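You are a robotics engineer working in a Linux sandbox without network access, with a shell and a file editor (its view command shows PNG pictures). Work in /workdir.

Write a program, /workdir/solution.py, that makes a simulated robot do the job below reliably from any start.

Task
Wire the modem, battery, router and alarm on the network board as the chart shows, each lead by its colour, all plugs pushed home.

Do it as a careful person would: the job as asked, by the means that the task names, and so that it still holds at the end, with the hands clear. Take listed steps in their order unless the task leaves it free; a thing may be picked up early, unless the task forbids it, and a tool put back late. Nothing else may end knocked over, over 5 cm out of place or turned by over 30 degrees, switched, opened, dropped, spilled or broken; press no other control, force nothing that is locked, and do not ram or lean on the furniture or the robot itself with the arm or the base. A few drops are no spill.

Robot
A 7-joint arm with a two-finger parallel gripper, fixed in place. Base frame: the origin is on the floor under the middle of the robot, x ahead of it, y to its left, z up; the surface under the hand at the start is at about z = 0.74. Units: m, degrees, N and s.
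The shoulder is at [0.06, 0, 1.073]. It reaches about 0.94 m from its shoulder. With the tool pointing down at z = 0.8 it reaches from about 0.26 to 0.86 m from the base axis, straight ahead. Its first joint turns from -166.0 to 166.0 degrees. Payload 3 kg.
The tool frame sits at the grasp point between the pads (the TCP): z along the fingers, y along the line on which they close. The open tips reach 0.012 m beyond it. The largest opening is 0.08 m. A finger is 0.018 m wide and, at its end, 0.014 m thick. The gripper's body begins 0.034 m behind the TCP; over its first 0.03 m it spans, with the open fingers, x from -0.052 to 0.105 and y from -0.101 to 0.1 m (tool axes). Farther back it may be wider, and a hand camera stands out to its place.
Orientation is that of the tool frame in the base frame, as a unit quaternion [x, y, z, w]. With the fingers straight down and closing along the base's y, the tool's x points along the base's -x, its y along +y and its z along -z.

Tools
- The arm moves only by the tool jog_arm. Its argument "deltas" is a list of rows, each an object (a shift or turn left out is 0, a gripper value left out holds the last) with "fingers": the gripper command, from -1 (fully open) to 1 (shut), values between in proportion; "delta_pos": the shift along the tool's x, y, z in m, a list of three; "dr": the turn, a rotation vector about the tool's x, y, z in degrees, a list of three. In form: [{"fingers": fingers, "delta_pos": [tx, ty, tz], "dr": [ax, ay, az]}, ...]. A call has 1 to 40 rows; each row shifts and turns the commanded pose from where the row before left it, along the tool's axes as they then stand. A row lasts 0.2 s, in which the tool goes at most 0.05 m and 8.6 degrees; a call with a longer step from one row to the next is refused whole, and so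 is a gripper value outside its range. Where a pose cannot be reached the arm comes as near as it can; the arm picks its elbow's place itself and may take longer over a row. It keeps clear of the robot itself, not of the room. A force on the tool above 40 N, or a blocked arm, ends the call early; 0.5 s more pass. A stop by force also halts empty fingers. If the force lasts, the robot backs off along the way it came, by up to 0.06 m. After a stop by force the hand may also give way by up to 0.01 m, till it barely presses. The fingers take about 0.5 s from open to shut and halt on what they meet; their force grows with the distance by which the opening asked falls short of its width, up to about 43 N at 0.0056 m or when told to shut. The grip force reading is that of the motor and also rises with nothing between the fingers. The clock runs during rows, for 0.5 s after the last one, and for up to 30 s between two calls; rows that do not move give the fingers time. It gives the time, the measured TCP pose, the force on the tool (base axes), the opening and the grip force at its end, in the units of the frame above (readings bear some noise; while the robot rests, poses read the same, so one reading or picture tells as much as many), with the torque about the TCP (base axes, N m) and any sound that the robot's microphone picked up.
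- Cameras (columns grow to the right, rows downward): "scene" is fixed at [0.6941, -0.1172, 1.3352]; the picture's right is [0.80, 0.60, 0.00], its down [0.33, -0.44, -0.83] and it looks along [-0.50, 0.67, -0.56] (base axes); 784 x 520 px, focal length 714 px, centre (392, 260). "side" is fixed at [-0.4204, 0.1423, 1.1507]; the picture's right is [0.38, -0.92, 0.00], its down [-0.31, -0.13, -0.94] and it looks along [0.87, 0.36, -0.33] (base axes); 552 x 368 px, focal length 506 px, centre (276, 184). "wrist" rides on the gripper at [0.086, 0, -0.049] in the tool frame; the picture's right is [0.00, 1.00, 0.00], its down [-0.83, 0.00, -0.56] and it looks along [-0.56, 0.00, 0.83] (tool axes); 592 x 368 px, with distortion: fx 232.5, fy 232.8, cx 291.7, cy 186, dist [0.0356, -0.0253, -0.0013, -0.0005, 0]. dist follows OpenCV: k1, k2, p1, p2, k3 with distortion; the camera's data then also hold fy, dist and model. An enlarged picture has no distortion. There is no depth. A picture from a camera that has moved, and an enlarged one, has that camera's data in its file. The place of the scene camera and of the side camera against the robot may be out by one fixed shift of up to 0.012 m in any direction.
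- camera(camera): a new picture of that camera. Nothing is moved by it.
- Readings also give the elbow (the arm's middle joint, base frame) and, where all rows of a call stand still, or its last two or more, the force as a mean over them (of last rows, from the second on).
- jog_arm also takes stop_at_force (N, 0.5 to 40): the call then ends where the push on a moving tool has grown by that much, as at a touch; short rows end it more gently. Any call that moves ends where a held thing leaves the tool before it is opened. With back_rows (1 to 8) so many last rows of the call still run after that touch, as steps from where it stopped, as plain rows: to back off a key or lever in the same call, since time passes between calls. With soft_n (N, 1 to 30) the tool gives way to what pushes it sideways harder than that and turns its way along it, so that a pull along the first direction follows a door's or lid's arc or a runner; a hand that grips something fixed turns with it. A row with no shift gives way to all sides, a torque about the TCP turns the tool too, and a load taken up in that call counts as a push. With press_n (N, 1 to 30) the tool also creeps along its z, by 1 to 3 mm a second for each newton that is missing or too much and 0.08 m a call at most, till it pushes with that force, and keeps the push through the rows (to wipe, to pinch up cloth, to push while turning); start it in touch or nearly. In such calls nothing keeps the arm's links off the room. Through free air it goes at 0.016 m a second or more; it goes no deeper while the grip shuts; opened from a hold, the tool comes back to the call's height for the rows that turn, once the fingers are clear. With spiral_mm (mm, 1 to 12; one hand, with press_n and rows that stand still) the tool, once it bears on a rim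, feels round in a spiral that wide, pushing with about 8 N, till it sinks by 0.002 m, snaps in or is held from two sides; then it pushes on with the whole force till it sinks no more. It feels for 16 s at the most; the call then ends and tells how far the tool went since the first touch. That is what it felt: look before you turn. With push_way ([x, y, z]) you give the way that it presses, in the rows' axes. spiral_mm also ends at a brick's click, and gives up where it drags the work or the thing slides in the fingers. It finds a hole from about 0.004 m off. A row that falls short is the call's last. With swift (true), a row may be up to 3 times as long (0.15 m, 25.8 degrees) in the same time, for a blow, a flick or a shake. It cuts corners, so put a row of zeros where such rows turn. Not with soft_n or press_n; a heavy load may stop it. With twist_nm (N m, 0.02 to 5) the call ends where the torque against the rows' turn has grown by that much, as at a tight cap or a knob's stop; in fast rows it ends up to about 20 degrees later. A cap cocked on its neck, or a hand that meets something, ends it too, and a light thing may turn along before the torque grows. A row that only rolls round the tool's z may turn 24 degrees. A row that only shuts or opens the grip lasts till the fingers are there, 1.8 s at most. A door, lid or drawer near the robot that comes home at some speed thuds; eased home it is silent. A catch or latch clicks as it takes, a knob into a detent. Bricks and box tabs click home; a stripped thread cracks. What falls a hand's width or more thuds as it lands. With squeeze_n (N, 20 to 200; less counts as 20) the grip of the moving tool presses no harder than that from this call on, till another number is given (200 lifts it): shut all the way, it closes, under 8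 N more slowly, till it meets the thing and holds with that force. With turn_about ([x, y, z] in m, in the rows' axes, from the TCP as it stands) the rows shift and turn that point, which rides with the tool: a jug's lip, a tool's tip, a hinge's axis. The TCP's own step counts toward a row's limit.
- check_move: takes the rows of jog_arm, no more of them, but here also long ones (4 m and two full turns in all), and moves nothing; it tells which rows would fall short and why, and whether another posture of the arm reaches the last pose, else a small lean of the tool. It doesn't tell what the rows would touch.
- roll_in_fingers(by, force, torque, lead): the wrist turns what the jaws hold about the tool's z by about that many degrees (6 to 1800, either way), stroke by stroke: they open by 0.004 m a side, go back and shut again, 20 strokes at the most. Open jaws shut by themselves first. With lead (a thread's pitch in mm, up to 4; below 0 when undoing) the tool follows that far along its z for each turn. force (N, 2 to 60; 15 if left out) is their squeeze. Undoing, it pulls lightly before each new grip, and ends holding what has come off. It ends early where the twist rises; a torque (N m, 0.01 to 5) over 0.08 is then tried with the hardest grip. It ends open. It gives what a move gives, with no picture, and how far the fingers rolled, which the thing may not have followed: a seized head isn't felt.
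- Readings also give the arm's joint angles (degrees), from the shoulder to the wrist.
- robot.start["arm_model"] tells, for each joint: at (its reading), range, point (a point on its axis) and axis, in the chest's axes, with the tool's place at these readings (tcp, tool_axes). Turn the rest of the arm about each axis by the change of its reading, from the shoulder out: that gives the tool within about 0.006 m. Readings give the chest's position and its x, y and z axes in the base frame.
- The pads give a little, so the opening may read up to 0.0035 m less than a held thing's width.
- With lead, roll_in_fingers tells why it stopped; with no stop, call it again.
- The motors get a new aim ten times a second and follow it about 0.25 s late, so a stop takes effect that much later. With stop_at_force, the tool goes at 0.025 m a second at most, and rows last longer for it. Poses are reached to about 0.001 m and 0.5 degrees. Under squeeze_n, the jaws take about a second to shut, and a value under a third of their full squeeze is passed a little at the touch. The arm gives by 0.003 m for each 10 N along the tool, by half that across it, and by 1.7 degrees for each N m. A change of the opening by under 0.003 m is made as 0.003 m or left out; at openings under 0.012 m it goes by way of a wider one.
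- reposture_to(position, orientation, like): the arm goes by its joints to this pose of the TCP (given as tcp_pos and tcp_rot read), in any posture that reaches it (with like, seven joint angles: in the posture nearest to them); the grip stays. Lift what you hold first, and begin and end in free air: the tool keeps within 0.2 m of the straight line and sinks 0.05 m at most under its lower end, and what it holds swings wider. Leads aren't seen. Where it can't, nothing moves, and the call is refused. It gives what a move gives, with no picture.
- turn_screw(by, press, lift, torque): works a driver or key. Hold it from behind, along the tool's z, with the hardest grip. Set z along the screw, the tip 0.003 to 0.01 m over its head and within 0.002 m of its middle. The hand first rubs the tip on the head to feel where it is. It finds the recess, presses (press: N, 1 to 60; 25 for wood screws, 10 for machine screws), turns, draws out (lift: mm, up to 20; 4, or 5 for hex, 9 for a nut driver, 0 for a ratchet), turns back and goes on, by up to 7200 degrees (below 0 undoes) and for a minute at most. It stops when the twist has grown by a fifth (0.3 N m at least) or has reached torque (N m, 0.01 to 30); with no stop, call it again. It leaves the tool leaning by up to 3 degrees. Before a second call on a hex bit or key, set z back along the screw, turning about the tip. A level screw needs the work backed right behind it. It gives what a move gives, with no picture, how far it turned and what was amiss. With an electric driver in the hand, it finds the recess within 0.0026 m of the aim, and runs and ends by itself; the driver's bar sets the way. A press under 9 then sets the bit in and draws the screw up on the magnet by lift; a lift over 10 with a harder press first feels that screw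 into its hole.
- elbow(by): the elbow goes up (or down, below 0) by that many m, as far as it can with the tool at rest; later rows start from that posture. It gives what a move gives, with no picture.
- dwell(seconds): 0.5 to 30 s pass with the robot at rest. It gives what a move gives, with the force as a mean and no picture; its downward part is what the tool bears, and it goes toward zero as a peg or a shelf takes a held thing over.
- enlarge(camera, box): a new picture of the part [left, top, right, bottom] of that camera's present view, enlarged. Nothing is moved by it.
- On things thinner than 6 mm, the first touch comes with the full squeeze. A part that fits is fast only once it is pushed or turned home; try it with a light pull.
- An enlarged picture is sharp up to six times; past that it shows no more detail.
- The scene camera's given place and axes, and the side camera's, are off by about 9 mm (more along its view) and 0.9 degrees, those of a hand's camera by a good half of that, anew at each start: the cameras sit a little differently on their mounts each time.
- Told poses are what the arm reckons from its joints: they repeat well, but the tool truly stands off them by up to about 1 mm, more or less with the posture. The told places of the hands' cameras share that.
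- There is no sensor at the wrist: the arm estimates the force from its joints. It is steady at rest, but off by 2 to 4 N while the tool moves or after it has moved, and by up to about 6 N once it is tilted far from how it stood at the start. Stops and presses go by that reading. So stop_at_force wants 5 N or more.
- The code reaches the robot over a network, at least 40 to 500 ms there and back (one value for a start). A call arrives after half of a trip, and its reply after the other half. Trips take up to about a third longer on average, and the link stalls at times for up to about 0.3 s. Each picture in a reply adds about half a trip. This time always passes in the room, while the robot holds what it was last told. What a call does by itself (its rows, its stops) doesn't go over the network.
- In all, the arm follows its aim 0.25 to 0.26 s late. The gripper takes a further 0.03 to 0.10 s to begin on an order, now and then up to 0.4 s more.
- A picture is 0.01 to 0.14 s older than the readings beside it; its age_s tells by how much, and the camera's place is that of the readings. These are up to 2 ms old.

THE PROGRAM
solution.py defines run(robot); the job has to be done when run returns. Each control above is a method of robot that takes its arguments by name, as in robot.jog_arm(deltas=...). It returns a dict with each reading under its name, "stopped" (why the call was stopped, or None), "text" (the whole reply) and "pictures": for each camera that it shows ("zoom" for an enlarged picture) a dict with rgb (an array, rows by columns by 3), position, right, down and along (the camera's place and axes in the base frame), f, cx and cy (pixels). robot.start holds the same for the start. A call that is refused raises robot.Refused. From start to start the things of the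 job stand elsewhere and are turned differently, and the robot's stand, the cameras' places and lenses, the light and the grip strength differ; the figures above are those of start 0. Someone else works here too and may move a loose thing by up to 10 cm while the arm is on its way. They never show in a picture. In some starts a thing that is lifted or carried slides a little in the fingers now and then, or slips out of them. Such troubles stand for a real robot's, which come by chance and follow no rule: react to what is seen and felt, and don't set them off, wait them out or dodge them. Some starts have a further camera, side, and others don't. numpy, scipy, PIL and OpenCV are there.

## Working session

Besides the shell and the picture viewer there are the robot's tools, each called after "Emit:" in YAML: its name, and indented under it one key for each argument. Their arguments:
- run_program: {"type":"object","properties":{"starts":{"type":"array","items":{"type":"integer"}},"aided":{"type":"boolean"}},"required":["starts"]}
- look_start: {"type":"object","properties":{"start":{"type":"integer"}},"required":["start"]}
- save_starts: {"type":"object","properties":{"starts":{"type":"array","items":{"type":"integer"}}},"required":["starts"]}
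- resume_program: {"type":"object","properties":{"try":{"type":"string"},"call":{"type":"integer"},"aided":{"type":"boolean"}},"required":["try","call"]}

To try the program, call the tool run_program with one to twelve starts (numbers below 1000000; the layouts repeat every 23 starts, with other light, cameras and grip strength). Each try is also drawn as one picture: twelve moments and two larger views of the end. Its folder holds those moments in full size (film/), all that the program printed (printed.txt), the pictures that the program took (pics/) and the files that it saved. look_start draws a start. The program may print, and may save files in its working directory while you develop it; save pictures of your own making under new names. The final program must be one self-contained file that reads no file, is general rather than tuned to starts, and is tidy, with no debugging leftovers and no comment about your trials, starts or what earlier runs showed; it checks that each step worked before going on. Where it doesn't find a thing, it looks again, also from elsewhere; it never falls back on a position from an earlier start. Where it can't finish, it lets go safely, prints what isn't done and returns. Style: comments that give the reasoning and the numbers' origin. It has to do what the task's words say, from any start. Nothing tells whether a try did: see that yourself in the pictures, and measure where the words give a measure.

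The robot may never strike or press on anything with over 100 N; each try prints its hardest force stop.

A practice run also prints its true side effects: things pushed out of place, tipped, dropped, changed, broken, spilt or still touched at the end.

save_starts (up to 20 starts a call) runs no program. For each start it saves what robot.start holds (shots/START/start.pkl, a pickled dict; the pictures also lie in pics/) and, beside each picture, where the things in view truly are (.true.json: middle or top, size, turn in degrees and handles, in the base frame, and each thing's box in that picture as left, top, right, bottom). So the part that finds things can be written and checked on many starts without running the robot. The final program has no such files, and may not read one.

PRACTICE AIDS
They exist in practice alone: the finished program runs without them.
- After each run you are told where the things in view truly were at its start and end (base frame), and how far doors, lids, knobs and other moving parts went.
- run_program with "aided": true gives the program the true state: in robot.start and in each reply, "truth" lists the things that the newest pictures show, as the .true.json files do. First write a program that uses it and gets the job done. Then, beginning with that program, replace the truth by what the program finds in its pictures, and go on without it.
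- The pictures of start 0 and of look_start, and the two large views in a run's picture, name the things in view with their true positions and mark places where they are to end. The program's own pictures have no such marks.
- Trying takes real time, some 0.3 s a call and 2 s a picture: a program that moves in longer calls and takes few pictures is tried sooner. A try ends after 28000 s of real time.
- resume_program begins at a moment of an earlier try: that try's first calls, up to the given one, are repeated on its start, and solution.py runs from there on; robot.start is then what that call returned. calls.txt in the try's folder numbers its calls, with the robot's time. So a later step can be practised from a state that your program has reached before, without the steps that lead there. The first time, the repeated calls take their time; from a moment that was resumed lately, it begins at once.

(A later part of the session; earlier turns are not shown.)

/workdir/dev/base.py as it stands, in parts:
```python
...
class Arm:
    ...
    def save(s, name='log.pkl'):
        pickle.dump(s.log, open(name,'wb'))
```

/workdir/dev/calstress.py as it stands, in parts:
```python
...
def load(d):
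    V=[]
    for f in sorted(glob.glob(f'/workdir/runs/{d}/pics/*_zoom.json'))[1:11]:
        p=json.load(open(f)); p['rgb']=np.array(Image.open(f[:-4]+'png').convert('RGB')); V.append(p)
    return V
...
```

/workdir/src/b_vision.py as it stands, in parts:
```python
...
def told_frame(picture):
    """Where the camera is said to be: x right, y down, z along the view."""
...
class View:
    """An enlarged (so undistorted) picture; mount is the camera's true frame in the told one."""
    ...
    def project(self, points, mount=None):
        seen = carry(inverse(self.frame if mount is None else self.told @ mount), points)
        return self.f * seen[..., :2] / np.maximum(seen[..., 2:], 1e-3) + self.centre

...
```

Emit:
run_program:
  starts: [230,231,232,233,234,235,236,237,238,239,240,241]

```text
start 230: the program ran to its end; ended at 466 s after 344 calls; force stops 0; side effects: none; picture: runs/036_start230/film.png
truly, at the start (base frame, m): red lead middle [0.293, 0.502, 0.754]; red network plug middle [0.029, 0.5, 0.758], turned 90.0 degrees; red network plug middle [0.556, 0.503, 0.758], turned -90.0 degrees; black lead middle [0.213, 0.453, 0.754]; black power plug middle [0.076, 0.453, 0.758], turned 90.0 degrees; black power plug middle [0.35, 0.454, 0.758], turned -90.0 degrees; blue lead middle [0.353, 0.406, 0.755]; blue network plug middle [0.165, 0.405, 0.758], turned 90.0 degrees; blue network plug middle [0.542, 0.407, 0.758], turned -90.0 degrees; white lead middle [0.273, 0.358, 0.754]; white power plug middle [0.127, 0.357, 0.758], turned 90.0 degrees; white power plug middle [0.42, 0.359, 0.758], turned -90.0 degrees; network board middle [0.293, 0.497, 0.766], turned 0.0 degrees
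truly, at the end (base frame, m): red lead middle [0.19, 0.426, 0.759]; red network plug middle [0.011, 0.53, 0.773], turned 1.0 degrees; red network plug middle [0.369, 0.531, 0.773], turned 0.0 degrees; black lead middle [0.116, 0.455, 0.765]; black power plug middle [0.063, 0.528, 0.773], turned 0.0 degrees; black power plug middle [0.155, 0.528, 0.773], turned 1.0 degrees; blue lead middle [0.492, 0.432, 0.762]; blue network plug middle [0.439, 0.532, 0.773], turned 0.0 degrees; blue network plug middle [0.558, 0.532, 0.773], turned 0.0 degrees; white lead middle [0.262, 0.45, 0.763]; white power plug middle [0.21, 0.529, 0.773], turned 0.0 degrees; white power plug middle [0.299, 0.529, 0.773], turned 1.0 degrees; network board middle [0.293, 0.498, 0.766], turned 0.0 degrees
All eight plugs are home.

start 231: the program ran to its end; ended at 459 s after 326 calls; force stops 0; side effects: none; picture: runs/036_start231/film.png
truly, at the start (base frame, m): red lead middle [0.335, 0.604, 0.754]; red network plug middle [0.071, 0.608, 0.758], turned 89.0 degrees; red network plug middle [0.598, 0.601, 0.758], turned -91.0 degrees; black lead middle [0.254, 0.558, 0.754]; black power plug middle [0.117, 0.559, 0.758], turned 89.0 degrees; black power plug middle [0.391, 0.556, 0.758], turned -91.0 degrees; blue lead middle [0.393, 0.508, 0.755]; blue network plug middle [0.205, 0.51, 0.758], turned 89.0 degrees; blue network plug middle [0.582, 0.505, 0.758], turned -91.0 degrees; white lead middle [0.313, 0.461, 0.754]; white power plug middle [0.166, 0.463, 0.758], turned 89.0 degrees; white power plug middle [0.459, 0.459, 0.758], turned -91.0 degrees; network board middle [0.335, 0.599, 0.766], turned -1.0 degrees
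truly, at the end (base frame, m): red lead middle [0.231, 0.53, 0.759]; red network plug middle [0.054, 0.637, 0.773], turned -1.0 degrees; red network plug middle [0.412, 0.632, 0.773], turned -1.0 degrees; black lead middle [0.157, 0.56, 0.766]; black power plug middle [0.106, 0.635, 0.773], turned -1.0 degrees; black power plug middle [0.197, 0.633, 0.773], turned 0.0 degrees; blue lead middle [0.533, 0.531, 0.762]; blue network plug middle [0.482, 0.631, 0.773], turned -1.0 degrees; blue network plug middle [0.6, 0.63, 0.773], turned -1.0 degrees; white lead middle [0.303, 0.553, 0.763]; white power plug middle [0.253, 0.633, 0.773], turned -1.0 degrees; white power plug middle [0.342, 0.631, 0.773], turned 0.0 degrees; network board middle [0.335, 0.6, 0.766], turned -1.0 degrees
All eight plugs are home.

start 232: the program ran to its end; ended at 491 s after 357 calls; force stops 0; side effects: none; picture: runs/036_start232/film.png
truly, at the start (base frame, m): red lead middle [0.346, 0.58, 0.754]; red network plug middle [0.083, 0.564, 0.758], turned 93.0 degrees; red network plug middle [0.609, 0.595, 0.758], turned -87.0 degrees; black lead middle [0.269, 0.527, 0.754]; black power plug middle [0.132, 0.519, 0.758], turned 93.0 degrees; black power plug middle [0.405, 0.535, 0.758], turned -87.0 degrees; blue lead middle [0.411, 0.488, 0.755]; blue network plug middle [0.223, 0.476, 0.758], turned 93.0 degrees; blue network plug middle [0.599, 0.498, 0.758], turned -87.0 degrees; white lead middle [0.334, 0.435, 0.754]; white power plug middle [0.188, 0.426, 0.758], turned 93.0 degrees; white power plug middle [0.481, 0.443, 0.758], turned -87.0 degrees
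truly, at the end (base frame, m): red lead middle [0.239, 0.502, 0.759]; red network plug middle [0.058, 0.599, 0.773], turned 3.0 degrees; red network plug middle [0.415, 0.616, 0.773], turned 2.0 degrees; black lead middle [0.165, 0.528, 0.765]; black power plug middle [0.109, 0.599, 0.773], turned 2.0 degrees; black power plug middle [0.201, 0.604, 0.773], turned 3.0 degrees; blue lead middle [0.541, 0.522, 0.762]; blue network plug middle [0.485, 0.619, 0.773], turned 3.0 degrees; blue network plug middle [0.603, 0.625, 0.773], turned 3.0 degrees; white lead middle [0.311, 0.53, 0.762]; white power plug middle [0.256, 0.606, 0.773], turned 2.0 degrees; white power plug middle [0.345, 0.61, 0.773], turned 3.0 degrees; network board middle [0.34, 0.578, 0.766], turned 3.0 degrees
All eight plugs are home.

start 233: the program ran to its end; ended at 538 s after 342 calls; force stops 0; side effects: none; picture: runs/036_start233/film.png
truly, at the start (base frame, m): red lead middle [0.293, 0.615, 0.754]; red network plug middle [0.03, 0.616, 0.758], turned 90.0 degrees; red network plug middle [0.557, 0.614, 0.758], turned -90.0 degrees; black lead middle [0.213, 0.567, 0.754]; black power plug middle [0.076, 0.568, 0.758], turned 90.0 degrees; black power plug middle [0.35, 0.567, 0.758], turned -90.0 degrees; blue lead middle [0.353, 0.519, 0.755]; blue network plug middle [0.164, 0.519, 0.758], turned 90.0 degrees; blue network plug middle [0.541, 0.518, 0.758], turned -90.0 degrees; white lead middle [0.272, 0.471, 0.754]; white power plug middle [0.126, 0.471, 0.758], turned 90.0 degrees; white power plug middle [0.419, 0.47, 0.758], turned -90.0 degrees
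truly, at the end (base frame, m): red lead middle [0.19, 0.539, 0.759]; red network plug middle [0.012, 0.645, 0.773], turned 0.0 degrees; red network plug middle [0.37, 0.643, 0.773], turned -1.0 degrees; black lead middle [0.116, 0.569, 0.764]; black power plug middle [0.064, 0.643, 0.773], turned 0.0 degrees; black power plug middle [0.155, 0.642, 0.773], turned 1.0 degrees; blue lead middle [0.492, 0.543, 0.762]; blue network plug middle [0.44, 0.643, 0.773], turned 0.0 degrees; blue network plug middle [0.558, 0.643, 0.773], turned 0.0 degrees; white lead middle [0.262, 0.563, 0.762]; white power plug middle [0.211, 0.642, 0.773], turned -1.0 degrees; white power plug middle [0.3, 0.642, 0.773], turned 1.0 degrees; network board middle [0.293, 0.61, 0.766], turned 0.0 degrees
All eight plugs are home.

start 234: the program ran to its end; ended at 521 s after 356 calls; force stops 0; side effects: none; picture: runs/036_start234/film.png
truly, at the start (base frame, m): red lead middle [0.377, 0.594, 0.754]; red network plug middle [0.113, 0.598, 0.758], turned 89.0 degrees; red network plug middle [0.64, 0.591, 0.758], turned -91.0 degrees; black lead middle [0.296, 0.547, 0.754]; black power plug middle [0.159, 0.549, 0.758], turned 89.0 degrees; black power plug middle [0.433, 0.545, 0.758], turned -91.0 degrees; blue lead middle [0.435, 0.498, 0.755]; blue network plug middle [0.247, 0.5, 0.758], turned 89.0 degrees; blue network plug middle [0.624, 0.495, 0.758], turned -91.0 degrees; white lead middle [0.355, 0.451, 0.754]; white power plug middle [0.208, 0.453, 0.758], turned 89.0 degrees; white power plug middle [0.501, 0.449, 0.758], turned -91.0 degrees
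truly, at the end (base frame, m): red lead middle [0.251, 0.527, 0.759]; red network plug middle [0.081, 0.642, 0.773], turned -2.0 degrees; red network plug middle [0.438, 0.622, 0.773], turned -4.0 degrees; black lead middle [0.18, 0.561, 0.766]; black power plug middle [0.133, 0.638, 0.773], turned -4.0 degrees; black power plug middle [0.224, 0.632, 0.773], turned -3.0 degrees; blue lead middle [0.555, 0.515, 0.762]; blue network plug middle [0.508, 0.618, 0.773], turned -3.0 degrees; blue network plug middle [0.626, 0.611, 0.773], turned -3.0 degrees; white lead middle [0.326, 0.548, 0.762]; white power plug middle [0.279, 0.629, 0.773], turned -4.0 degrees; white power plug middle [0.368, 0.624, 0.773], turned -3.0 degrees; network board middle [0.359, 0.593, 0.766], turned -3.0 degrees
All eight plugs are home.

start 235: the program ran to its end; ended at 538 s after 377 calls; force stops 0; side effects: none; picture: runs/036_start235/film.png
truly, at the start (base frame, m): red lead middle [0.348, 0.642, 0.754]; red network plug middle [0.085, 0.639, 0.758], turned 91.0 degrees; red network plug middle [0.612, 0.645, 0.758], turned -89.0 degrees; black lead middle [0.269, 0.593, 0.754]; black power plug middle [0.132, 0.591, 0.758], turned 91.0 degrees; black power plug middle [0.406, 0.594, 0.758], turned -89.0 degrees; blue lead middle [0.409, 0.547, 0.755]; blue network plug middle [0.221, 0.544, 0.758], turned 91.0 degrees; blue network plug middle [0.598, 0.548, 0.758], turned -89.0 degrees; white lead middle [0.33, 0.498, 0.754]; white power plug middle [0.183, 0.496, 0.758], turned 91.0 degrees; white power plug middle [0.477, 0.499, 0.758], turned -89.0 degrees
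truly, at the end (base frame, m): red lead middle [0.202, 0.573, 0.759]; red network plug middle [0.033, 0.691, 0.773], turned -4.0 degrees; red network plug middle [0.39, 0.664, 0.773], turned -5.0 degrees; black lead middle [0.131, 0.608, 0.766]; black power plug middle [0.085, 0.686, 0.773], turned -5.0 degrees; black power plug middle [0.176, 0.679, 0.773], turned -4.0 degrees; blue lead middle [0.503, 0.555, 0.762]; blue network plug middle [0.46, 0.659, 0.773], turned -4.0 degrees; blue network plug middle [0.578, 0.65, 0.773], turned -4.0 degrees; white lead middle [0.276, 0.592, 0.763]; white power plug middle [0.232, 0.674, 0.773], turned -5.0 degrees; white power plug middle [0.321, 0.667, 0.773], turned -4.0 degrees; network board middle [0.311, 0.637, 0.766], turned -4.0 degrees
All eight plugs are home.

start 236: the program ran to its end; ended at 453 s after 346 calls; force stops 0; side effects: none; picture: runs/036_start236/film.png
truly, at the start (base frame, m): red lead middle [0.249, 0.555, 0.754]; red network plug middle [-0.014, 0.546, 0.758], turned 92.0 degrees; red network plug middle [0.512, 0.563, 0.758], turned -88.0 degrees; black lead middle [0.171, 0.504, 0.754]; black power plug middle [0.034, 0.5, 0.758], turned 92.0 degrees; black power plug middle [0.307, 0.508, 0.758], turned -88.0 degrees; blue lead middle [0.312, 0.461, 0.755]; blue network plug middle [0.124, 0.455, 0.758], turned 92.0 degrees; blue network plug middle [0.5, 0.467, 0.758], turned -88.0 degrees; white lead middle [0.234, 0.41, 0.754]; white power plug middle [0.087, 0.405, 0.758], turned 92.0 degrees; white power plug middle [0.38, 0.415, 0.758], turned -88.0 degrees; network board middle [0.249, 0.55, 0.766], turned 2.0 degrees
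truly, at the end (base frame, m): red lead middle [0.149, 0.477, 0.759]; red network plug middle [-0.033, 0.576, 0.773], turned 3.0 degrees; red network plug middle [0.325, 0.586, 0.773], turned 2.0 degrees; black lead middle [0.073, 0.503, 0.765]; black power plug middle [0.019, 0.575, 0.773], turned 1.0 degrees; black power plug middle [0.11, 0.578, 0.773], turned 2.0 degrees; blue lead middle [0.45, 0.49, 0.762]; blue network plug middle [0.395, 0.588, 0.773], turned 2.0 degrees; blue network plug middle [0.513, 0.592, 0.773], turned 2.0 degrees; white lead middle [0.219, 0.503, 0.763]; white power plug middle [0.166, 0.58, 0.773], turned 1.0 degrees; white power plug middle [0.255, 0.582, 0.773], turned 2.0 degrees; network board middle [0.249, 0.551, 0.766], turned 2.0 degrees
All eight plugs are home.

start 237: the program ran to its end; ended at 471 s after 363 calls; force stops 0; side effects: none; picture: runs/036_start237/film.png
truly, at the start (base frame, m): red lead middle [0.425, 0.547, 0.754]; red network plug middle [0.162, 0.544, 0.758], turned 91.0 degrees; red network plug middle [0.688, 0.55, 0.758], turned -89.0 degrees; black lead middle [0.346, 0.498, 0.754]; black power plug middle [0.209, 0.497, 0.758], turned 91.0 degrees; black power plug middle [0.482, 0.5, 0.758], turned -89.0 degrees; blue lead middle [0.486, 0.452, 0.755]; blue network plug middle [0.298, 0.45, 0.758], turned 91.0 degrees; blue network plug middle [0.675, 0.454, 0.758], turned -89.0 degrees; white lead middle [0.407, 0.403, 0.754]; white power plug middle [0.26, 0.401, 0.758], turned 91.0 degrees; white power plug middle [0.553, 0.405, 0.758], turned -89.0 degrees; network board middle [0.425, 0.542, 0.766], turned 1.0 degrees
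truly, at the end (base frame, m): red lead middle [0.295, 0.474, 0.759]; red network plug middle [0.122, 0.586, 0.773], turned -2.0 degrees; red network plug middle [0.48, 0.571, 0.773], turned -3.0 degrees; black lead middle [0.222, 0.507, 0.765]; black power plug middle [0.174, 0.582, 0.773], turned -3.0 degrees; black power plug middle [0.265, 0.579, 0.773], turned -2.0 degrees; blue lead middle [0.597, 0.466, 0.762]; blue network plug middle [0.55, 0.568, 0.773], turned -2.0 degrees; blue network plug middle [0.668, 0.563, 0.773], turned -2.0 degrees; white lead middle [0.369, 0.495, 0.762]; white power plug middle [0.321, 0.576, 0.773], turned -3.0 degrees; white power plug middle [0.41, 0.572, 0.773], turned -2.0 degrees; network board middle [0.401, 0.541, 0.766], turned -2.0 degrees
All eight plugs are home.

start 238: the program ran to its end; ended at 463 s after 364 calls; force stops 0; side effects: none; picture: runs/036_start238/film.png
truly, at the start (base frame, m): red lead middle [0.343, 0.588, 0.754]; red network plug middle [0.08, 0.573, 0.758], turned 93.0 degrees; red network plug middle [0.606, 0.602, 0.758], turned -87.0 degrees; black lead middle [0.266, 0.535, 0.754]; black power plug middle [0.129, 0.528, 0.758], turned 93.0 degrees; black power plug middle [0.402, 0.543, 0.758], turned -87.0 degrees; blue lead middle [0.408, 0.495, 0.755]; blue network plug middle [0.22, 0.485, 0.758], turned 93.0 degrees; blue network plug middle [0.596, 0.505, 0.758], turned -87.0 degrees; white lead middle [0.331, 0.443, 0.754]; white power plug middle [0.184, 0.435, 0.758], turned 93.0 degrees; white power plug middle [0.477, 0.451, 0.758], turned -87.0 degrees; network board middle [0.343, 0.583, 0.766], turned 3.0 degrees
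truly, at the end (base frame, m): red lead middle [0.236, 0.509, 0.759]; red network plug middle [0.055, 0.607, 0.773], turned 2.0 degrees; red network plug middle [0.412, 0.622, 0.773], turned 2.0 degrees; black lead middle [0.162, 0.536, 0.766]; black power plug middle [0.107, 0.607, 0.773], turned 2.0 degrees; black power plug middle [0.198, 0.611, 0.773], turned 3.0 degrees; blue lead middle [0.538, 0.527, 0.762]; blue network plug middle [0.483, 0.624, 0.773], turned 2.0 degrees; blue network plug middle [0.6, 0.629, 0.773], turned 2.0 degrees; white lead middle [0.308, 0.536, 0.762]; white power plug middle [0.253, 0.613, 0.773], turned 2.0 degrees; white power plug middle [0.343, 0.617, 0.773], turned 3.0 degrees; network board middle [0.337, 0.585, 0.766], turned 2.0 degrees
All eight plugs are home.

start 239: the program ran to its end; ended at 533 s after 364 calls; force stops 0; side effects: none; picture: runs/036_start239/film.png
truly, at the start (base frame, m): red lead middle [0.436, 0.543, 0.754]; red network plug middle [0.172, 0.546, 0.758], turned 89.0 degrees; red network plug middle [0.699, 0.54, 0.758], turned -91.0 degrees; black lead middle [0.355, 0.496, 0.754]; black power plug middle [0.218, 0.497, 0.758], turned 89.0 degrees; black power plug middle [0.492, 0.494, 0.758], turned -91.0 degrees; blue lead middle [0.495, 0.446, 0.755]; blue network plug middle [0.306, 0.448, 0.758], turned 89.0 degrees; blue network plug middle [0.683, 0.444, 0.758], turned -91.0 degrees; white lead middle [0.414, 0.399, 0.754]; white power plug middle [0.267, 0.401, 0.758], turned 89.0 degrees; white power plug middle [0.561, 0.397, 0.758], turned -91.0 degrees
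truly, at the end (base frame, m): red lead middle [0.298, 0.476, 0.759]; red network plug middle [0.129, 0.594, 0.773], turned -4.0 degrees; red network plug middle [0.486, 0.566, 0.773], turned -5.0 degrees; black lead middle [0.227, 0.511, 0.766]; black power plug middle [0.181, 0.588, 0.773], turned -5.0 degrees; black power plug middle [0.272, 0.581, 0.773], turned -4.0 degrees; blue lead middle [0.6, 0.457, 0.762]; blue network plug middle [0.556, 0.56, 0.773], turned -5.0 degrees; blue network plug middle [0.674, 0.551, 0.773], turned -5.0 degrees; white lead middle [0.372, 0.494, 0.763]; white power plug middle [0.327, 0.577, 0.773], turned -5.0 degrees; white power plug middle [0.416, 0.57, 0.773], turned -4.0 degrees; network board middle [0.407, 0.539, 0.766], turned -5.0 degrees
All eight plugs are home.

start 240: the program ran to its end; ended at 587 s after 342 calls; force stops 0; side effects: none; picture: runs/036_start240/film.png
truly, at the start (base frame, m): red lead middle [0.264, 0.623, 0.754]; red network plug middle [0.001, 0.647, 0.758], turned 85.0 degrees; red network plug middle [0.526, 0.598, 0.758], turned -95.0 degrees; black lead middle [0.18, 0.582, 0.754]; black power plug middle [0.044, 0.595, 0.758], turned 85.0 degrees; black power plug middle [0.316, 0.569, 0.758], turned -95.0 degrees; blue lead middle [0.315, 0.522, 0.755]; blue network plug middle [0.127, 0.539, 0.758], turned 85.0 degrees; blue network plug middle [0.502, 0.504, 0.758], turned -95.0 degrees; white lead middle [0.231, 0.481, 0.754]; white power plug middle [0.084, 0.495, 0.758], turned 85.0 degrees; white power plug middle [0.377, 0.467, 0.758], turned -95.0 degrees; network board middle [0.263, 0.618, 0.766], turned -5.0 degrees
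truly, at the end (base frame, m): red lead middle [0.154, 0.558, 0.759]; red network plug middle [-0.013, 0.68, 0.773], turned -5.0 degrees; red network plug middle [0.343, 0.645, 0.773], turned -6.0 degrees; black lead middle [0.082, 0.595, 0.765]; black power plug middle [0.038, 0.673, 0.773], turned -6.0 degrees; black power plug middle [0.129, 0.664, 0.773], turned -5.0 degrees; blue lead middle [0.454, 0.534, 0.762]; blue network plug middle [0.413, 0.639, 0.773], turned -6.0 degrees; blue network plug middle [0.53, 0.627, 0.773], turned -5.0 degrees; white lead middle [0.228, 0.575, 0.763]; white power plug middle [0.184, 0.659, 0.773], turned -6.0 degrees; white power plug middle [0.273, 0.65, 0.773], turned -5.0 degrees; network board middle [0.263, 0.619, 0.766], turned -6.0 degrees
All eight plugs are home.

start 241: the program ran to its end; ended at 511 s after 339 calls; force stops 0; side effects: none; picture: runs/036_start241/film.png
truly, at the start (base frame, m): red lead middle [0.325, 0.561, 0.754]; red network plug middle [0.062, 0.561, 0.758], turned 90.0 degrees; red network plug middle [0.589, 0.561, 0.758], turned -90.0 degrees; black lead middle [0.245, 0.513, 0.754]; black power plug middle [0.109, 0.513, 0.758], turned 90.0 degrees; black power plug middle [0.382, 0.513, 0.758], turned -90.0 degrees; blue lead middle [0.385, 0.465, 0.755]; blue network plug middle [0.197, 0.465, 0.758], turned 90.0 degrees; blue network plug middle [0.574, 0.465, 0.758], turned -90.0 degrees; white lead middle [0.305, 0.417, 0.754]; white power plug middle [0.159, 0.417, 0.758], turned 90.0 degrees; white power plug middle [0.452, 0.417, 0.758], turned -90.0 degrees; network board middle [0.325, 0.556, 0.766], turned 0.0 degrees
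truly, at the end (base frame, m): red lead middle [0.222, 0.486, 0.759]; red network plug middle [0.045, 0.591, 0.773], turned 1.0 degrees; red network plug middle [0.403, 0.591, 0.773], turned 0.0 degrees; black lead middle [0.148, 0.515, 0.766]; black power plug middle [0.096, 0.589, 0.773], turned -1.0 degrees; black power plug middle [0.188, 0.589, 0.773], turned 1.0 degrees; blue lead middle [0.524, 0.491, 0.762]; blue network plug middle [0.473, 0.591, 0.773], turned 0.0 degrees; blue network plug middle [0.591, 0.591, 0.773], turned 0.0 degrees; white lead middle [0.295, 0.51, 0.763]; white power plug middle [0.243, 0.589, 0.773], turned 0.0 degrees; white power plug middle [0.333, 0.589, 0.773], turned 0.0 degrees; network board middle [0.325, 0.557, 0.766], turned 0.0 degrees
All eight plugs are home.
```

```bash
cd /workdir; ls runs/036_start235/film | tail -3; python3 - <<'E'
import json
from PIL import Image, ImageDraw
W=Image.new('RGB',(8*230,3*200),'white')
for k in range(23):
    best=None
    for n in range(100,200):
        if n%23!=k: continue
        T=json.load(open(f'/workdir/shots/{n}/pics/000_scene.true.json')); T=T if isinstance(T,list) else next(v for v in T.values() if isinstance(v,list))
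        for t in T:
            if t['name']=='wiring chart':
                b=t['box']; a=(b[2]-b[0])*(b[3]-b[1])
                if best is None or a>best[0]: best=(a,n,b)
    _,n,b=best; im=Image.open(f'/workdir/shots/{n}/pics/000_scene.png').convert('RGB').crop(b).resize((230,200)); ImageDraw.Draw(im).text((2,2),f'{k} ({n})',fill=(255,0,255))
    W.paste(im,((k%8)*230,(k//8)*200))
W.save('/workdir/view/charts.png')
E
```

```text
09_341s.png
10_447s.png
11_538s.pngTraceback (most recent call last):
  File "<stdin>", line 13, in <module>
TypeError: cannot unpack non-iterable NoneType object
```

View /workdir/view/charts.png

```text
The path /workdir/view/charts.png does not exist. Please provide a valid path.
```

View /workdir/runs/036_start235/film.png

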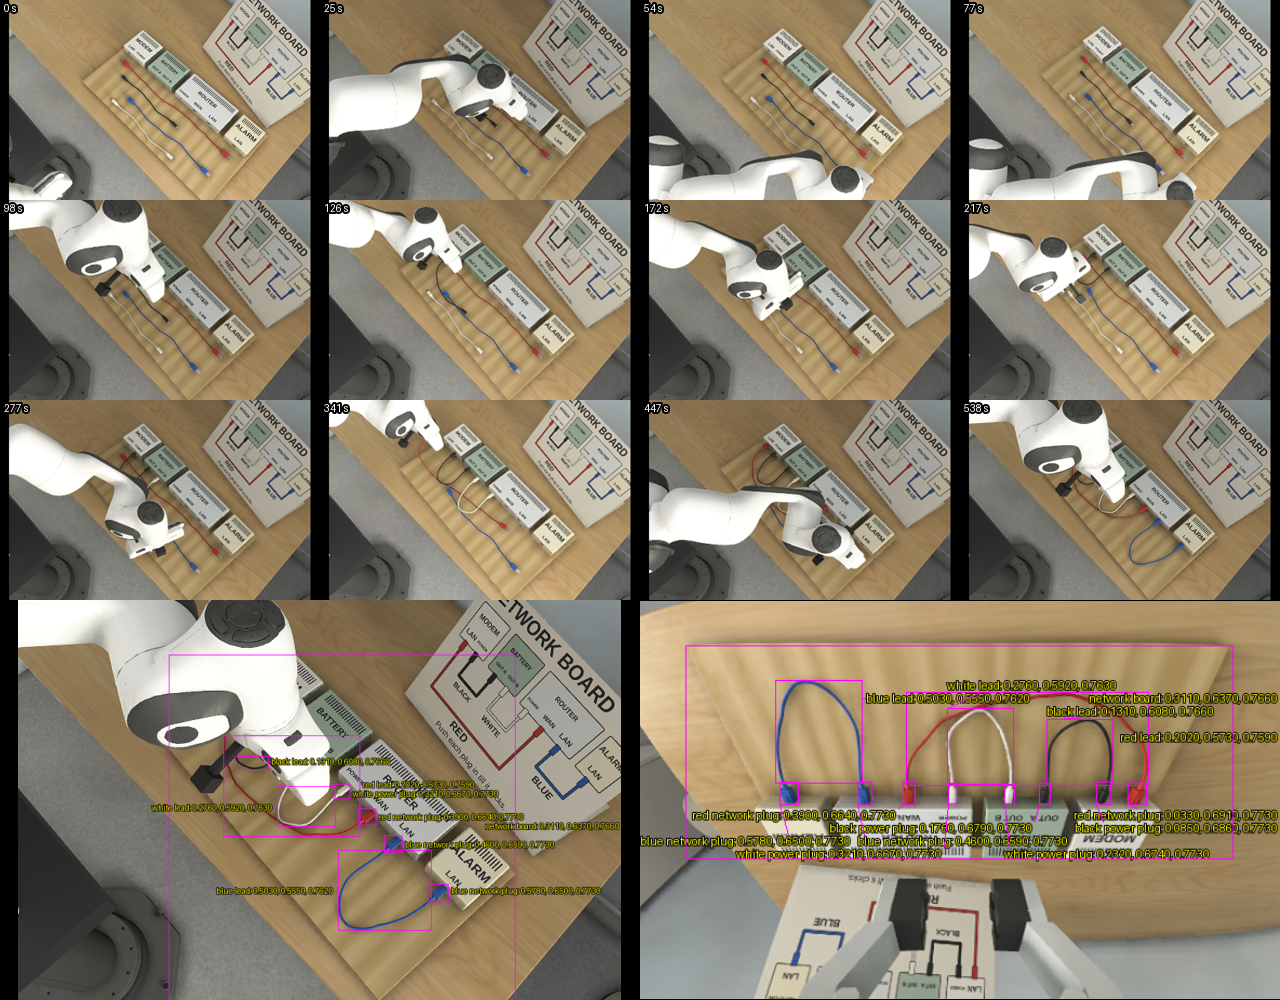

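```bash
cd /workdir; python3 - <<'E'
import json, numpy as np
from PIL import Image, ImageDraw
exec(open('/workdir/src/a_model.py').read()); exec(open('/workdir/src/b_vision.py').read())
W=Image.new('RGB',(8*220,3*190),'white')
for k in range(23):
    best=None
    for n in range(100,200):
        if n%23!=k: continue
        T=json.load(open(f'/workdir/shots/{n}/pics/000_scene.true.json')); T=T if isinstance(T,list) else next(v for v in T.values() if isinstance(v,list))
        c=[t for t in T if t['name']=='red lead']
        if not c: continue
        c=np.array(c[0].get('centre') or c[0].get('middle'))
        p=json.load(open(f'/workdir/shots/{n}/pics/000_scene.json')); im=Image.open(f'/workdir/shots/{n}/pics/000_scene.png').convert('RGB'); p['rgb']=np.array(im)
        v=View(p,told_frame(p),np.eye(4)); px=v.project(c+np.array([(x,y,z) for x in(-.22,.2) for y,z in((.27,0),(.42,.25))]))
        lo,hi=np.clip(px.min(0),0,im.size),np.clip(px.max(0),0,im.size); a=np.prod(hi-lo)*(np.prod(hi-lo)/np.prod(np.ptp(px,axis=0)))**4*abs(p['along'][1])
        if best is None or a>best[0]: best=(a,n,im.crop((*lo,*hi)))
    _,n,im=best; im=im.resize((220,190)); ImageDraw.Draw(im).text((2,2),f'{k} ({n})',fill=(255,0,255))
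    W.paste(im,((k%8)*220,(k//8)*190))
W.save('/workdir/view/charts.png')
E
```

```text
(no output)
```

View /workdir/view/charts.png

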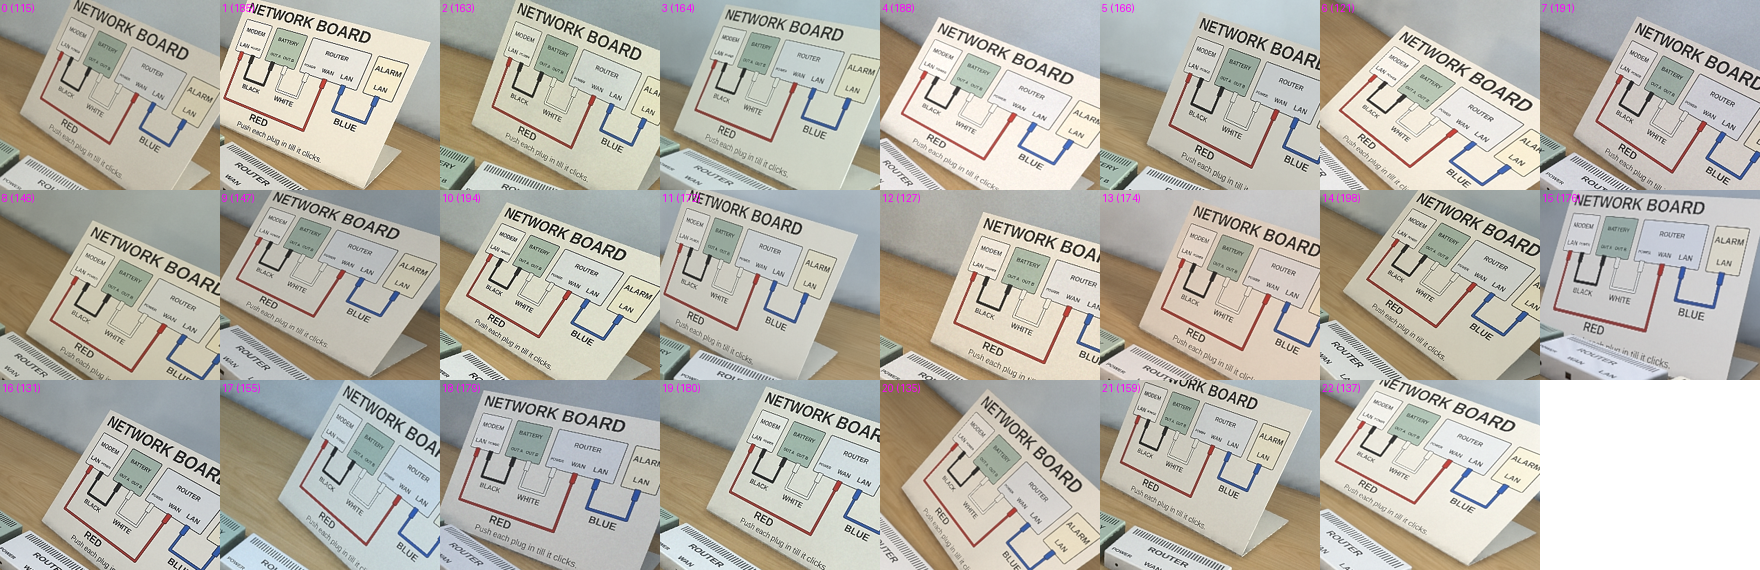

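Emit:
run_program:
  starts: [242,243,244,245,246,247,248,249,250,251,252]

```text
start 242: the program ran to its end; ended at 608 s after 351 calls; force stops 0; side effects: none; picture: runs/037_start242/film.png
truly, at the start (base frame, m): red lead middle [0.352, 0.614, 0.754]; red network plug middle [0.089, 0.618, 0.758], turned 89.0 degrees; red network plug middle [0.616, 0.61, 0.758], turned -91.0 degrees; black lead middle [0.271, 0.567, 0.754]; black power plug middle [0.135, 0.569, 0.758], turned 89.0 degrees; black power plug middle [0.408, 0.565, 0.758], turned -91.0 degrees; blue lead middle [0.411, 0.517, 0.755]; blue network plug middle [0.222, 0.52, 0.758], turned 89.0 degrees; blue network plug middle [0.599, 0.514, 0.758], turned -91.0 degrees; white lead middle [0.33, 0.47, 0.754]; white power plug middle [0.183, 0.473, 0.758], turned 89.0 degrees; white power plug middle [0.477, 0.468, 0.758], turned -91.0 degrees
truly, at the end (base frame, m): red lead middle [0.229, 0.547, 0.759]; red network plug middle [0.058, 0.661, 0.773], turned -2.0 degrees; red network plug middle [0.415, 0.643, 0.773], turned -3.0 degrees; black lead middle [0.158, 0.58, 0.765]; black power plug middle [0.109, 0.656, 0.773], turned -3.0 degrees; black power plug middle [0.201, 0.652, 0.773], turned -2.0 degrees; blue lead middle [0.532, 0.537, 0.762]; blue network plug middle [0.485, 0.639, 0.773], turned -3.0 degrees; blue network plug middle [0.603, 0.633, 0.773], turned -3.0 degrees; white lead middle [0.304, 0.568, 0.762]; white power plug middle [0.256, 0.649, 0.773], turned -3.0 degrees; white power plug middle [0.345, 0.644, 0.773], turned -2.0 degrees; network board middle [0.337, 0.613, 0.766], turned -3.0 degrees
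All eight plugs are home.

start 243: the program ran to its end; ended at 639 s after 348 calls; force stops 0; side effects: none; picture: runs/037_start243/film.png
truly, at the start (base frame, m): red lead middle [0.269, 0.669, 0.754]; red network plug middle [0.006, 0.675, 0.758], turned 89.0 degrees; red network plug middle [0.533, 0.663, 0.758], turned -91.0 degrees; black lead middle [0.188, 0.623, 0.754]; black power plug middle [0.052, 0.626, 0.758], turned 89.0 degrees; black power plug middle [0.325, 0.62, 0.758], turned -91.0 degrees; blue lead middle [0.327, 0.572, 0.755]; blue network plug middle [0.139, 0.576, 0.758], turned 89.0 degrees; blue network plug middle [0.516, 0.568, 0.758], turned -91.0 degrees; white lead middle [0.246, 0.526, 0.754]; white power plug middle [0.1, 0.529, 0.758], turned 89.0 degrees; white power plug middle [0.393, 0.522, 0.758], turned -91.0 degrees; network board middle [0.269, 0.664, 0.766], turned -1.0 degrees
truly, at the end (base frame, m): red lead middle [0.158, 0.599, 0.759]; red network plug middle [-0.015, 0.711, 0.773], turned -1.0 degrees; red network plug middle [0.342, 0.698, 0.773], turned -3.0 degrees; black lead middle [0.085, 0.631, 0.765]; black power plug middle [0.036, 0.707, 0.773], turned -3.0 degrees; black power plug middle [0.128, 0.704, 0.773], turned -2.0 degrees; blue lead middle [0.46, 0.593, 0.762]; blue network plug middle [0.412, 0.695, 0.773], turned -2.0 degrees; blue network plug middle [0.53, 0.691, 0.773], turned -2.0 degrees; white lead middle [0.232, 0.621, 0.763]; white power plug middle [0.183, 0.701, 0.773], turned -3.0 degrees; white power plug middle [0.272, 0.698, 0.773], turned -2.0 degrees; network board middle [0.264, 0.667, 0.766], turned -2.0 degrees
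All eight plugs are home.

start 244: the program ran to its end; ended at 550 s after 330 calls; force stops 0; side effects: none; picture: runs/037_start244/film.png
truly, at the start (base frame, m): red lead middle [0.324, 0.617, 0.754]; red network plug middle [0.061, 0.634, 0.758], turned 86.0 degrees; red network plug middle [0.587, 0.599, 0.758], turned -94.0 degrees; black lead middle [0.241, 0.574, 0.754]; black power plug middle [0.105, 0.583, 0.758], turned 86.0 degrees; black power plug middle [0.378, 0.565, 0.758], turned -94.0 degrees; blue lead middle [0.378, 0.517, 0.755]; blue network plug middle [0.19, 0.529, 0.758], turned 86.0 degrees; blue network plug middle [0.566, 0.504, 0.758], turned -94.0 degrees; white lead middle [0.295, 0.474, 0.754]; white power plug middle [0.149, 0.484, 0.758], turned 86.0 degrees; white power plug middle [0.441, 0.465, 0.758], turned -94.0 degrees
truly, at the end (base frame, m): red lead middle [0.217, 0.548, 0.759]; red network plug middle [0.046, 0.664, 0.773], turned -3.0 degrees; red network plug middle [0.403, 0.641, 0.773], turned -4.0 degrees; black lead middle [0.145, 0.582, 0.765]; black power plug middle [0.098, 0.659, 0.773], turned -4.0 degrees; black power plug middle [0.189, 0.653, 0.773], turned -3.0 degrees; blue lead middle [0.518, 0.533, 0.762]; blue network plug middle [0.473, 0.636, 0.773], turned -4.0 degrees; blue network plug middle [0.591, 0.629, 0.773], turned -3.0 degrees; white lead middle [0.291, 0.568, 0.763]; white power plug middle [0.244, 0.65, 0.773], turned -4.0 degrees; white power plug middle [0.334, 0.644, 0.773], turned -3.0 degrees; network board middle [0.324, 0.613, 0.766], turned -4.0 degrees
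All eight plugs are home.

start 245: the program ran to its end; ended at 514 s after 346 calls; force stops 0; side effects: none; picture: runs/037_start245/film.png
truly, at the start (base frame, m): red lead middle [0.314, 0.651, 0.754]; red network plug middle [0.051, 0.658, 0.758], turned 88.0 degrees; red network plug middle [0.578, 0.644, 0.758], turned -92.0 degrees; black lead middle [0.233, 0.606, 0.754]; black power plug middle [0.096, 0.609, 0.758], turned 88.0 degrees; black power plug middle [0.37, 0.602, 0.758], turned -92.0 degrees; blue lead middle [0.372, 0.554, 0.755]; blue network plug middle [0.183, 0.559, 0.758], turned 88.0 degrees; blue network plug middle [0.56, 0.549, 0.758], turned -92.0 degrees; white lead middle [0.29, 0.508, 0.754]; white power plug middle [0.144, 0.512, 0.758], turned 88.0 degrees; white power plug middle [0.437, 0.504, 0.758], turned -92.0 degrees; network board middle [0.314, 0.646, 0.766], turned -2.0 degrees
truly, at the end (base frame, m): red lead middle [0.189, 0.584, 0.759]; red network plug middle [0.02, 0.701, 0.773], turned -3.0 degrees; red network plug middle [0.377, 0.677, 0.773], turned -4.0 degrees; black lead middle [0.118, 0.618, 0.766]; black power plug middle [0.071, 0.695, 0.773], turned -5.0 degrees; black power plug middle [0.162, 0.689, 0.773], turned -3.0 degrees; blue lead middle [0.491, 0.569, 0.762]; blue network plug middle [0.447, 0.672, 0.773], turned -4.0 degrees; blue network plug middle [0.564, 0.664, 0.773], turned -4.0 degrees; white lead middle [0.264, 0.604, 0.762]; white power plug middle [0.218, 0.686, 0.773], turned -4.0 degrees; white power plug middle [0.307, 0.68, 0.773], turned -3.0 degrees; network board middle [0.298, 0.649, 0.766], turned -4.0 degrees
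All eight plugs are home.

start 246: the program ran to its end; ended at 552 s after 351 calls; force stops 0; side effects: none; picture: runs/037_start246/film.png
truly, at the start (base frame, m): red lead middle [0.333, 0.629, 0.754]; red network plug middle [0.07, 0.629, 0.758], turned 90.0 degrees; red network plug middle [0.597, 0.629, 0.758], turned -90.0 degrees; black lead middle [0.253, 0.581, 0.754]; black power plug middle [0.117, 0.581, 0.758], turned 90.0 degrees; black power plug middle [0.39, 0.581, 0.758], turned -90.0 degrees; blue lead middle [0.393, 0.533, 0.755]; blue network plug middle [0.205, 0.533, 0.758], turned 90.0 degrees; blue network plug middle [0.582, 0.533, 0.758], turned -90.0 degrees; white lead middle [0.313, 0.485, 0.754]; white power plug middle [0.166, 0.485, 0.758], turned 90.0 degrees; white power plug middle [0.46, 0.485, 0.758], turned -90.0 degrees
truly, at the end (base frame, m): red lead middle [0.205, 0.56, 0.759]; red network plug middle [0.033, 0.674, 0.773], turned -2.0 degrees; red network plug middle [0.39, 0.656, 0.773], turned -3.0 degrees; black lead middle [0.133, 0.593, 0.765]; black power plug middle [0.085, 0.669, 0.773], turned -3.0 degrees; black power plug middle [0.176, 0.665, 0.773], turned -2.0 degrees; blue lead middle [0.507, 0.55, 0.762]; blue network plug middle [0.46, 0.653, 0.773], turned -3.0 degrees; blue network plug middle [0.578, 0.646, 0.773], turned -3.0 degrees; white lead middle [0.279, 0.581, 0.763]; white power plug middle [0.231, 0.662, 0.773], turned -3.0 degrees; white power plug middle [0.32, 0.657, 0.773], turned -3.0 degrees; network board middle [0.312, 0.626, 0.766], turned -3.0 degrees
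All eight plugs are home.

start 247: the program ran to its end; ended at 489 s after 353 calls; force stops 0; side effects: none; picture: runs/037_start247/film.png
truly, at the start (base frame, m): red lead middle [0.346, 0.611, 0.754]; red network plug middle [0.082, 0.613, 0.758], turned 90.0 degrees; red network plug middle [0.609, 0.609, 0.758], turned -91.0 degrees; black lead middle [0.265, 0.564, 0.754]; black power plug middle [0.129, 0.565, 0.758], turned 90.0 degrees; black power plug middle [0.402, 0.563, 0.758], turned -91.0 degrees; blue lead middle [0.405, 0.515, 0.755]; blue network plug middle [0.217, 0.516, 0.758], turned 90.0 degrees; blue network plug middle [0.593, 0.513, 0.758], turned -91.0 degrees; white lead middle [0.325, 0.467, 0.754]; white power plug middle [0.178, 0.468, 0.758], turned 90.0 degrees; white power plug middle [0.471, 0.466, 0.758], turned -91.0 degrees
truly, at the end (base frame, m): red lead middle [0.226, 0.542, 0.759]; red network plug middle [0.054, 0.655, 0.773], turned -2.0 degrees; red network plug middle [0.412, 0.638, 0.773], turned -3.0 degrees; black lead middle [0.154, 0.575, 0.765]; black power plug middle [0.106, 0.651, 0.773], turned -3.0 degrees; black power plug middle [0.197, 0.647, 0.773], turned -2.0 degrees; blue lead middle [0.528, 0.533, 0.762]; blue network plug middle [0.481, 0.635, 0.773], turned -3.0 degrees; blue network plug middle [0.6, 0.629, 0.773], turned -3.0 degrees; white lead middle [0.301, 0.563, 0.763]; white power plug middle [0.253, 0.644, 0.773], turned -3.0 degrees; white power plug middle [0.342, 0.64, 0.773], turned -2.0 degrees; network board middle [0.333, 0.608, 0.766], turned -3.0 degrees
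All eight plugs are home.

start 248: the program ran to its end; ended at 575 s after 337 calls; force stops 0; side effects: none; picture: runs/037_start248/film.png
truly, at the start (base frame, m): red lead middle [0.284, 0.62, 0.754]; red network plug middle [0.021, 0.627, 0.758], turned 88.0 degrees; red network plug middle [0.548, 0.612, 0.758], turned -92.0 degrees; black lead middle [0.203, 0.574, 0.754]; black power plug middle [0.066, 0.577, 0.758], turned 88.0 degrees; black power plug middle [0.34, 0.57, 0.758], turned -92.0 degrees; blue lead middle [0.342, 0.522, 0.755]; blue network plug middle [0.153, 0.527, 0.758], turned 88.0 degrees; blue network plug middle [0.53, 0.517, 0.758], turned -92.0 degrees; white lead middle [0.261, 0.476, 0.754]; white power plug middle [0.114, 0.48, 0.758], turned 88.0 degrees; white power plug middle [0.407, 0.472, 0.758], turned -92.0 degrees
truly, at the end (base frame, m): red lead middle [0.18, 0.547, 0.759]; red network plug middle [0.004, 0.656, 0.773], turned -1.0 degrees; red network plug middle [0.362, 0.646, 0.773], turned -2.0 degrees; black lead middle [0.106, 0.578, 0.765]; black power plug middle [0.056, 0.653, 0.773], turned -2.0 degrees; black power plug middle [0.147, 0.65, 0.773], turned -1.0 degrees; blue lead middle [0.481, 0.543, 0.762]; blue network plug middle [0.432, 0.644, 0.773], turned -3.0 degrees; blue network plug middle [0.55, 0.641, 0.773], turned -2.0 degrees; white lead middle [0.252, 0.569, 0.763]; white power plug middle [0.203, 0.649, 0.773], turned -2.0 degrees; white power plug middle [0.292, 0.646, 0.773], turned -1.0 degrees; network board middle [0.284, 0.615, 0.766], turned -2.0 degrees
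All eight plugs are home.

start 249: the program ran to its end; ended at 523 s after 362 calls; force stops 0; side effects: none; picture: runs/037_start249/film.png
truly, at the start (base frame, m): red lead middle [0.447, 0.513, 0.754]; red network plug middle [0.184, 0.532, 0.758], turned 86.0 degrees; red network plug middle [0.71, 0.493, 0.758], turned -94.0 degrees; black lead middle [0.364, 0.47, 0.754]; black power plug middle [0.227, 0.48, 0.758], turned 86.0 degrees; black power plug middle [0.5, 0.46, 0.758], turned -94.0 degrees; blue lead middle [0.5, 0.413, 0.755]; blue network plug middle [0.312, 0.426, 0.758], turned 86.0 degrees; blue network plug middle [0.688, 0.399, 0.758], turned -94.0 degrees; white lead middle [0.417, 0.37, 0.754]; white power plug middle [0.27, 0.381, 0.758], turned 86.0 degrees; white power plug middle [0.563, 0.36, 0.758], turned -94.0 degrees; network board middle [0.447, 0.508, 0.766], turned -4.0 degrees
truly, at the end (base frame, m): red lead middle [0.322, 0.453, 0.759]; red network plug middle [0.158, 0.577, 0.773], turned -5.0 degrees; red network plug middle [0.513, 0.538, 0.773], turned -7.0 degrees; black lead middle [0.252, 0.491, 0.765]; black power plug middle [0.208, 0.569, 0.773], turned -7.0 degrees; black power plug middle [0.299, 0.56, 0.773], turned -5.0 degrees; blue lead middle [0.623, 0.426, 0.762]; blue network plug middle [0.583, 0.531, 0.774], turned -6.0 degrees; blue network plug middle [0.7, 0.518, 0.773], turned -6.0 degrees; white lead middle [0.397, 0.47, 0.763]; white power plug middle [0.355, 0.554, 0.773], turned -7.0 degrees; white power plug middle [0.444, 0.544, 0.773], turned -5.0 degrees; network board middle [0.433, 0.514, 0.766], turned -6.0 degrees
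All eight plugs are home.

start 250: the program ran to its end; ended at 464 s after 337 calls; force stops 0; side effects: none; picture: runs/037_start250/film.png
truly, at the start (base frame, m): red lead middle [0.326, 0.587, 0.754]; red network plug middle [0.063, 0.569, 0.758], turned 94.0 degrees; red network plug middle [0.589, 0.605, 0.758], turned -86.0 degrees; black lead middle [0.249, 0.533, 0.754]; black power plug middle [0.113, 0.524, 0.758], turned 94.0 degrees; black power plug middle [0.386, 0.543, 0.758], turned -86.0 degrees; blue lead middle [0.392, 0.495, 0.755]; blue network plug middle [0.204, 0.482, 0.758], turned 94.0 degrees; blue network plug middle [0.58, 0.508, 0.758], turned -86.0 degrees; white lead middle [0.316, 0.442, 0.754]; white power plug middle [0.169, 0.432, 0.758], turned 94.0 degrees; white power plug middle [0.462, 0.452, 0.758], turned -86.0 degrees
truly, at the end (base frame, m): red lead middle [0.229, 0.504, 0.759]; red network plug middle [0.044, 0.596, 0.773], turned 4.0 degrees; red network plug middle [0.401, 0.621, 0.773], turned 4.0 degrees; black lead middle [0.152, 0.528, 0.765]; black power plug middle [0.096, 0.598, 0.773], turned 4.0 degrees; black power plug middle [0.186, 0.604, 0.773], turned 4.0 degrees; blue lead middle [0.528, 0.529, 0.762]; blue network plug middle [0.471, 0.625, 0.773], turned 4.0 degrees; blue network plug middle [0.589, 0.633, 0.773], turned 4.0 degrees; white lead middle [0.299, 0.533, 0.763]; white power plug middle [0.242, 0.608, 0.773], turned 4.0 degrees; white power plug middle [0.331, 0.614, 0.773], turned 5.0 degrees; network board middle [0.326, 0.582, 0.766], turned 4.0 degrees
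All eight plugs are home.

start 251: the program ran to its end; ended at 508 s after 342 calls; force stops 0; side effects: none; picture: runs/037_start251/film.png
truly, at the start (base frame, m): red lead middle [0.333, 0.599, 0.754]; red network plug middle [0.07, 0.593, 0.758], turned 91.0 degrees; red network plug middle [0.597, 0.605, 0.758], turned -89.0 degrees; black lead middle [0.254, 0.55, 0.754]; black power plug middle [0.118, 0.547, 0.758], turned 91.0 degrees; black power plug middle [0.391, 0.553, 0.758], turned -89.0 degrees; blue lead middle [0.395, 0.505, 0.755]; blue network plug middle [0.207, 0.501, 0.758], turned 91.0 degrees; blue network plug middle [0.584, 0.509, 0.758], turned -89.0 degrees; white lead middle [0.316, 0.455, 0.754]; white power plug middle [0.17, 0.452, 0.758], turned 91.0 degrees; white power plug middle [0.463, 0.458, 0.758], turned -89.0 degrees
truly, at the end (base frame, m): red lead middle [0.231, 0.523, 0.759]; red network plug middle [0.051, 0.623, 0.773], turned 2.0 degrees; red network plug middle [0.409, 0.631, 0.773], turned 1.0 degrees; black lead middle [0.157, 0.55, 0.766]; black power plug middle [0.103, 0.623, 0.773], turned 1.0 degrees; black power plug middle [0.194, 0.625, 0.773], turned 1.0 degrees; blue lead middle [0.534, 0.533, 0.762]; blue network plug middle [0.48, 0.632, 0.773], turned 1.0 degrees; blue network plug middle [0.598, 0.635, 0.773], turned 1.0 degrees; white lead middle [0.303, 0.548, 0.762]; white power plug middle [0.25, 0.626, 0.773], turned 0.0 degrees; white power plug middle [0.34, 0.627, 0.773], turned 1.0 degrees; network board middle [0.333, 0.596, 0.766], turned 1.0 degrees
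All eight plugs are home.

start 252: the program ran to its end; ended at 526 s after 372 calls; force stops 0; side effects: none; picture: runs/037_start252/film.png
truly, at the start (base frame, m): red lead middle [0.313, 0.669, 0.754]; red network plug middle [0.049, 0.662, 0.758], turned 91.0 degrees; red network plug middle [0.576, 0.675, 0.758], turned -89.0 degrees; black lead middle [0.234, 0.619, 0.754]; black power plug middle [0.097, 0.615, 0.758], turned 91.0 degrees; black power plug middle [0.371, 0.622, 0.758], turned -89.0 degrees; blue lead middle [0.375, 0.574, 0.755]; blue network plug middle [0.187, 0.569, 0.758], turned 91.0 degrees; blue network plug middle [0.563, 0.579, 0.758], turned -89.0 degrees; white lead middle [0.296, 0.524, 0.754]; white power plug middle [0.149, 0.521, 0.758], turned 91.0 degrees; white power plug middle [0.443, 0.528, 0.758], turned -89.0 degrees
truly, at the end (base frame, m): red lead middle [0.165, 0.602, 0.759]; red network plug middle [-0.004, 0.72, 0.773], turned -4.0 degrees; red network plug middle [0.353, 0.692, 0.773], turned -5.0 degrees; black lead middle [0.093, 0.637, 0.766]; black power plug middle [0.047, 0.714, 0.773], turned -5.0 degrees; black power plug middle [0.138, 0.707, 0.773], turned -4.0 degrees; blue lead middle [0.465, 0.584, 0.762]; blue network plug middle [0.423, 0.687, 0.774], turned -4.0 degrees; blue network plug middle [0.54, 0.678, 0.773], turned -4.0 degrees; white lead middle [0.239, 0.62, 0.764]; white power plug middle [0.194, 0.703, 0.773], turned -5.0 degrees; white power plug middle [0.283, 0.696, 0.773], turned -4.0 degrees; network board middle [0.273, 0.665, 0.766], turned -4.0 degrees
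All eight plugs are home.
```

```bash
cd /workdir; md5sum solution.py runs/037_start252/solution.py runs/036_start230/solution.py; python3 - <<'E'
import glob
from PIL import Image, ImageDraw
D=sorted(glob.glob('/workdir/runs/037_*'))
W=Image.new('RGB',(len(D)*150,8*130))
for i,d in enumerate(D):
    for j,f in enumerate(sorted(glob.glob(d+'/pics/*_zoom.png'))[-8:]):
        im=Image.open(f).convert('RGB'); w,h=im.size
        im=im.crop((w/2-h*.46,h*.1,w/2+h*.46,h*.9)).resize((150,130)); ImageDraw.Draw(im).text((2,2),d[-3:],fill=(255,0,255)); W.paste(im,(i*150,j*130))
W.save('/workdir/view/ends037.png')
E
```

```text
98882ff451dd9b2ba9caf564ce1b638e  solution.py
98882ff451dd9b2ba9caf564ce1b638e  runs/037_start252/solution.py
98882ff451dd9b2ba9caf564ce1b638e  runs/036_start230/solution.py
```

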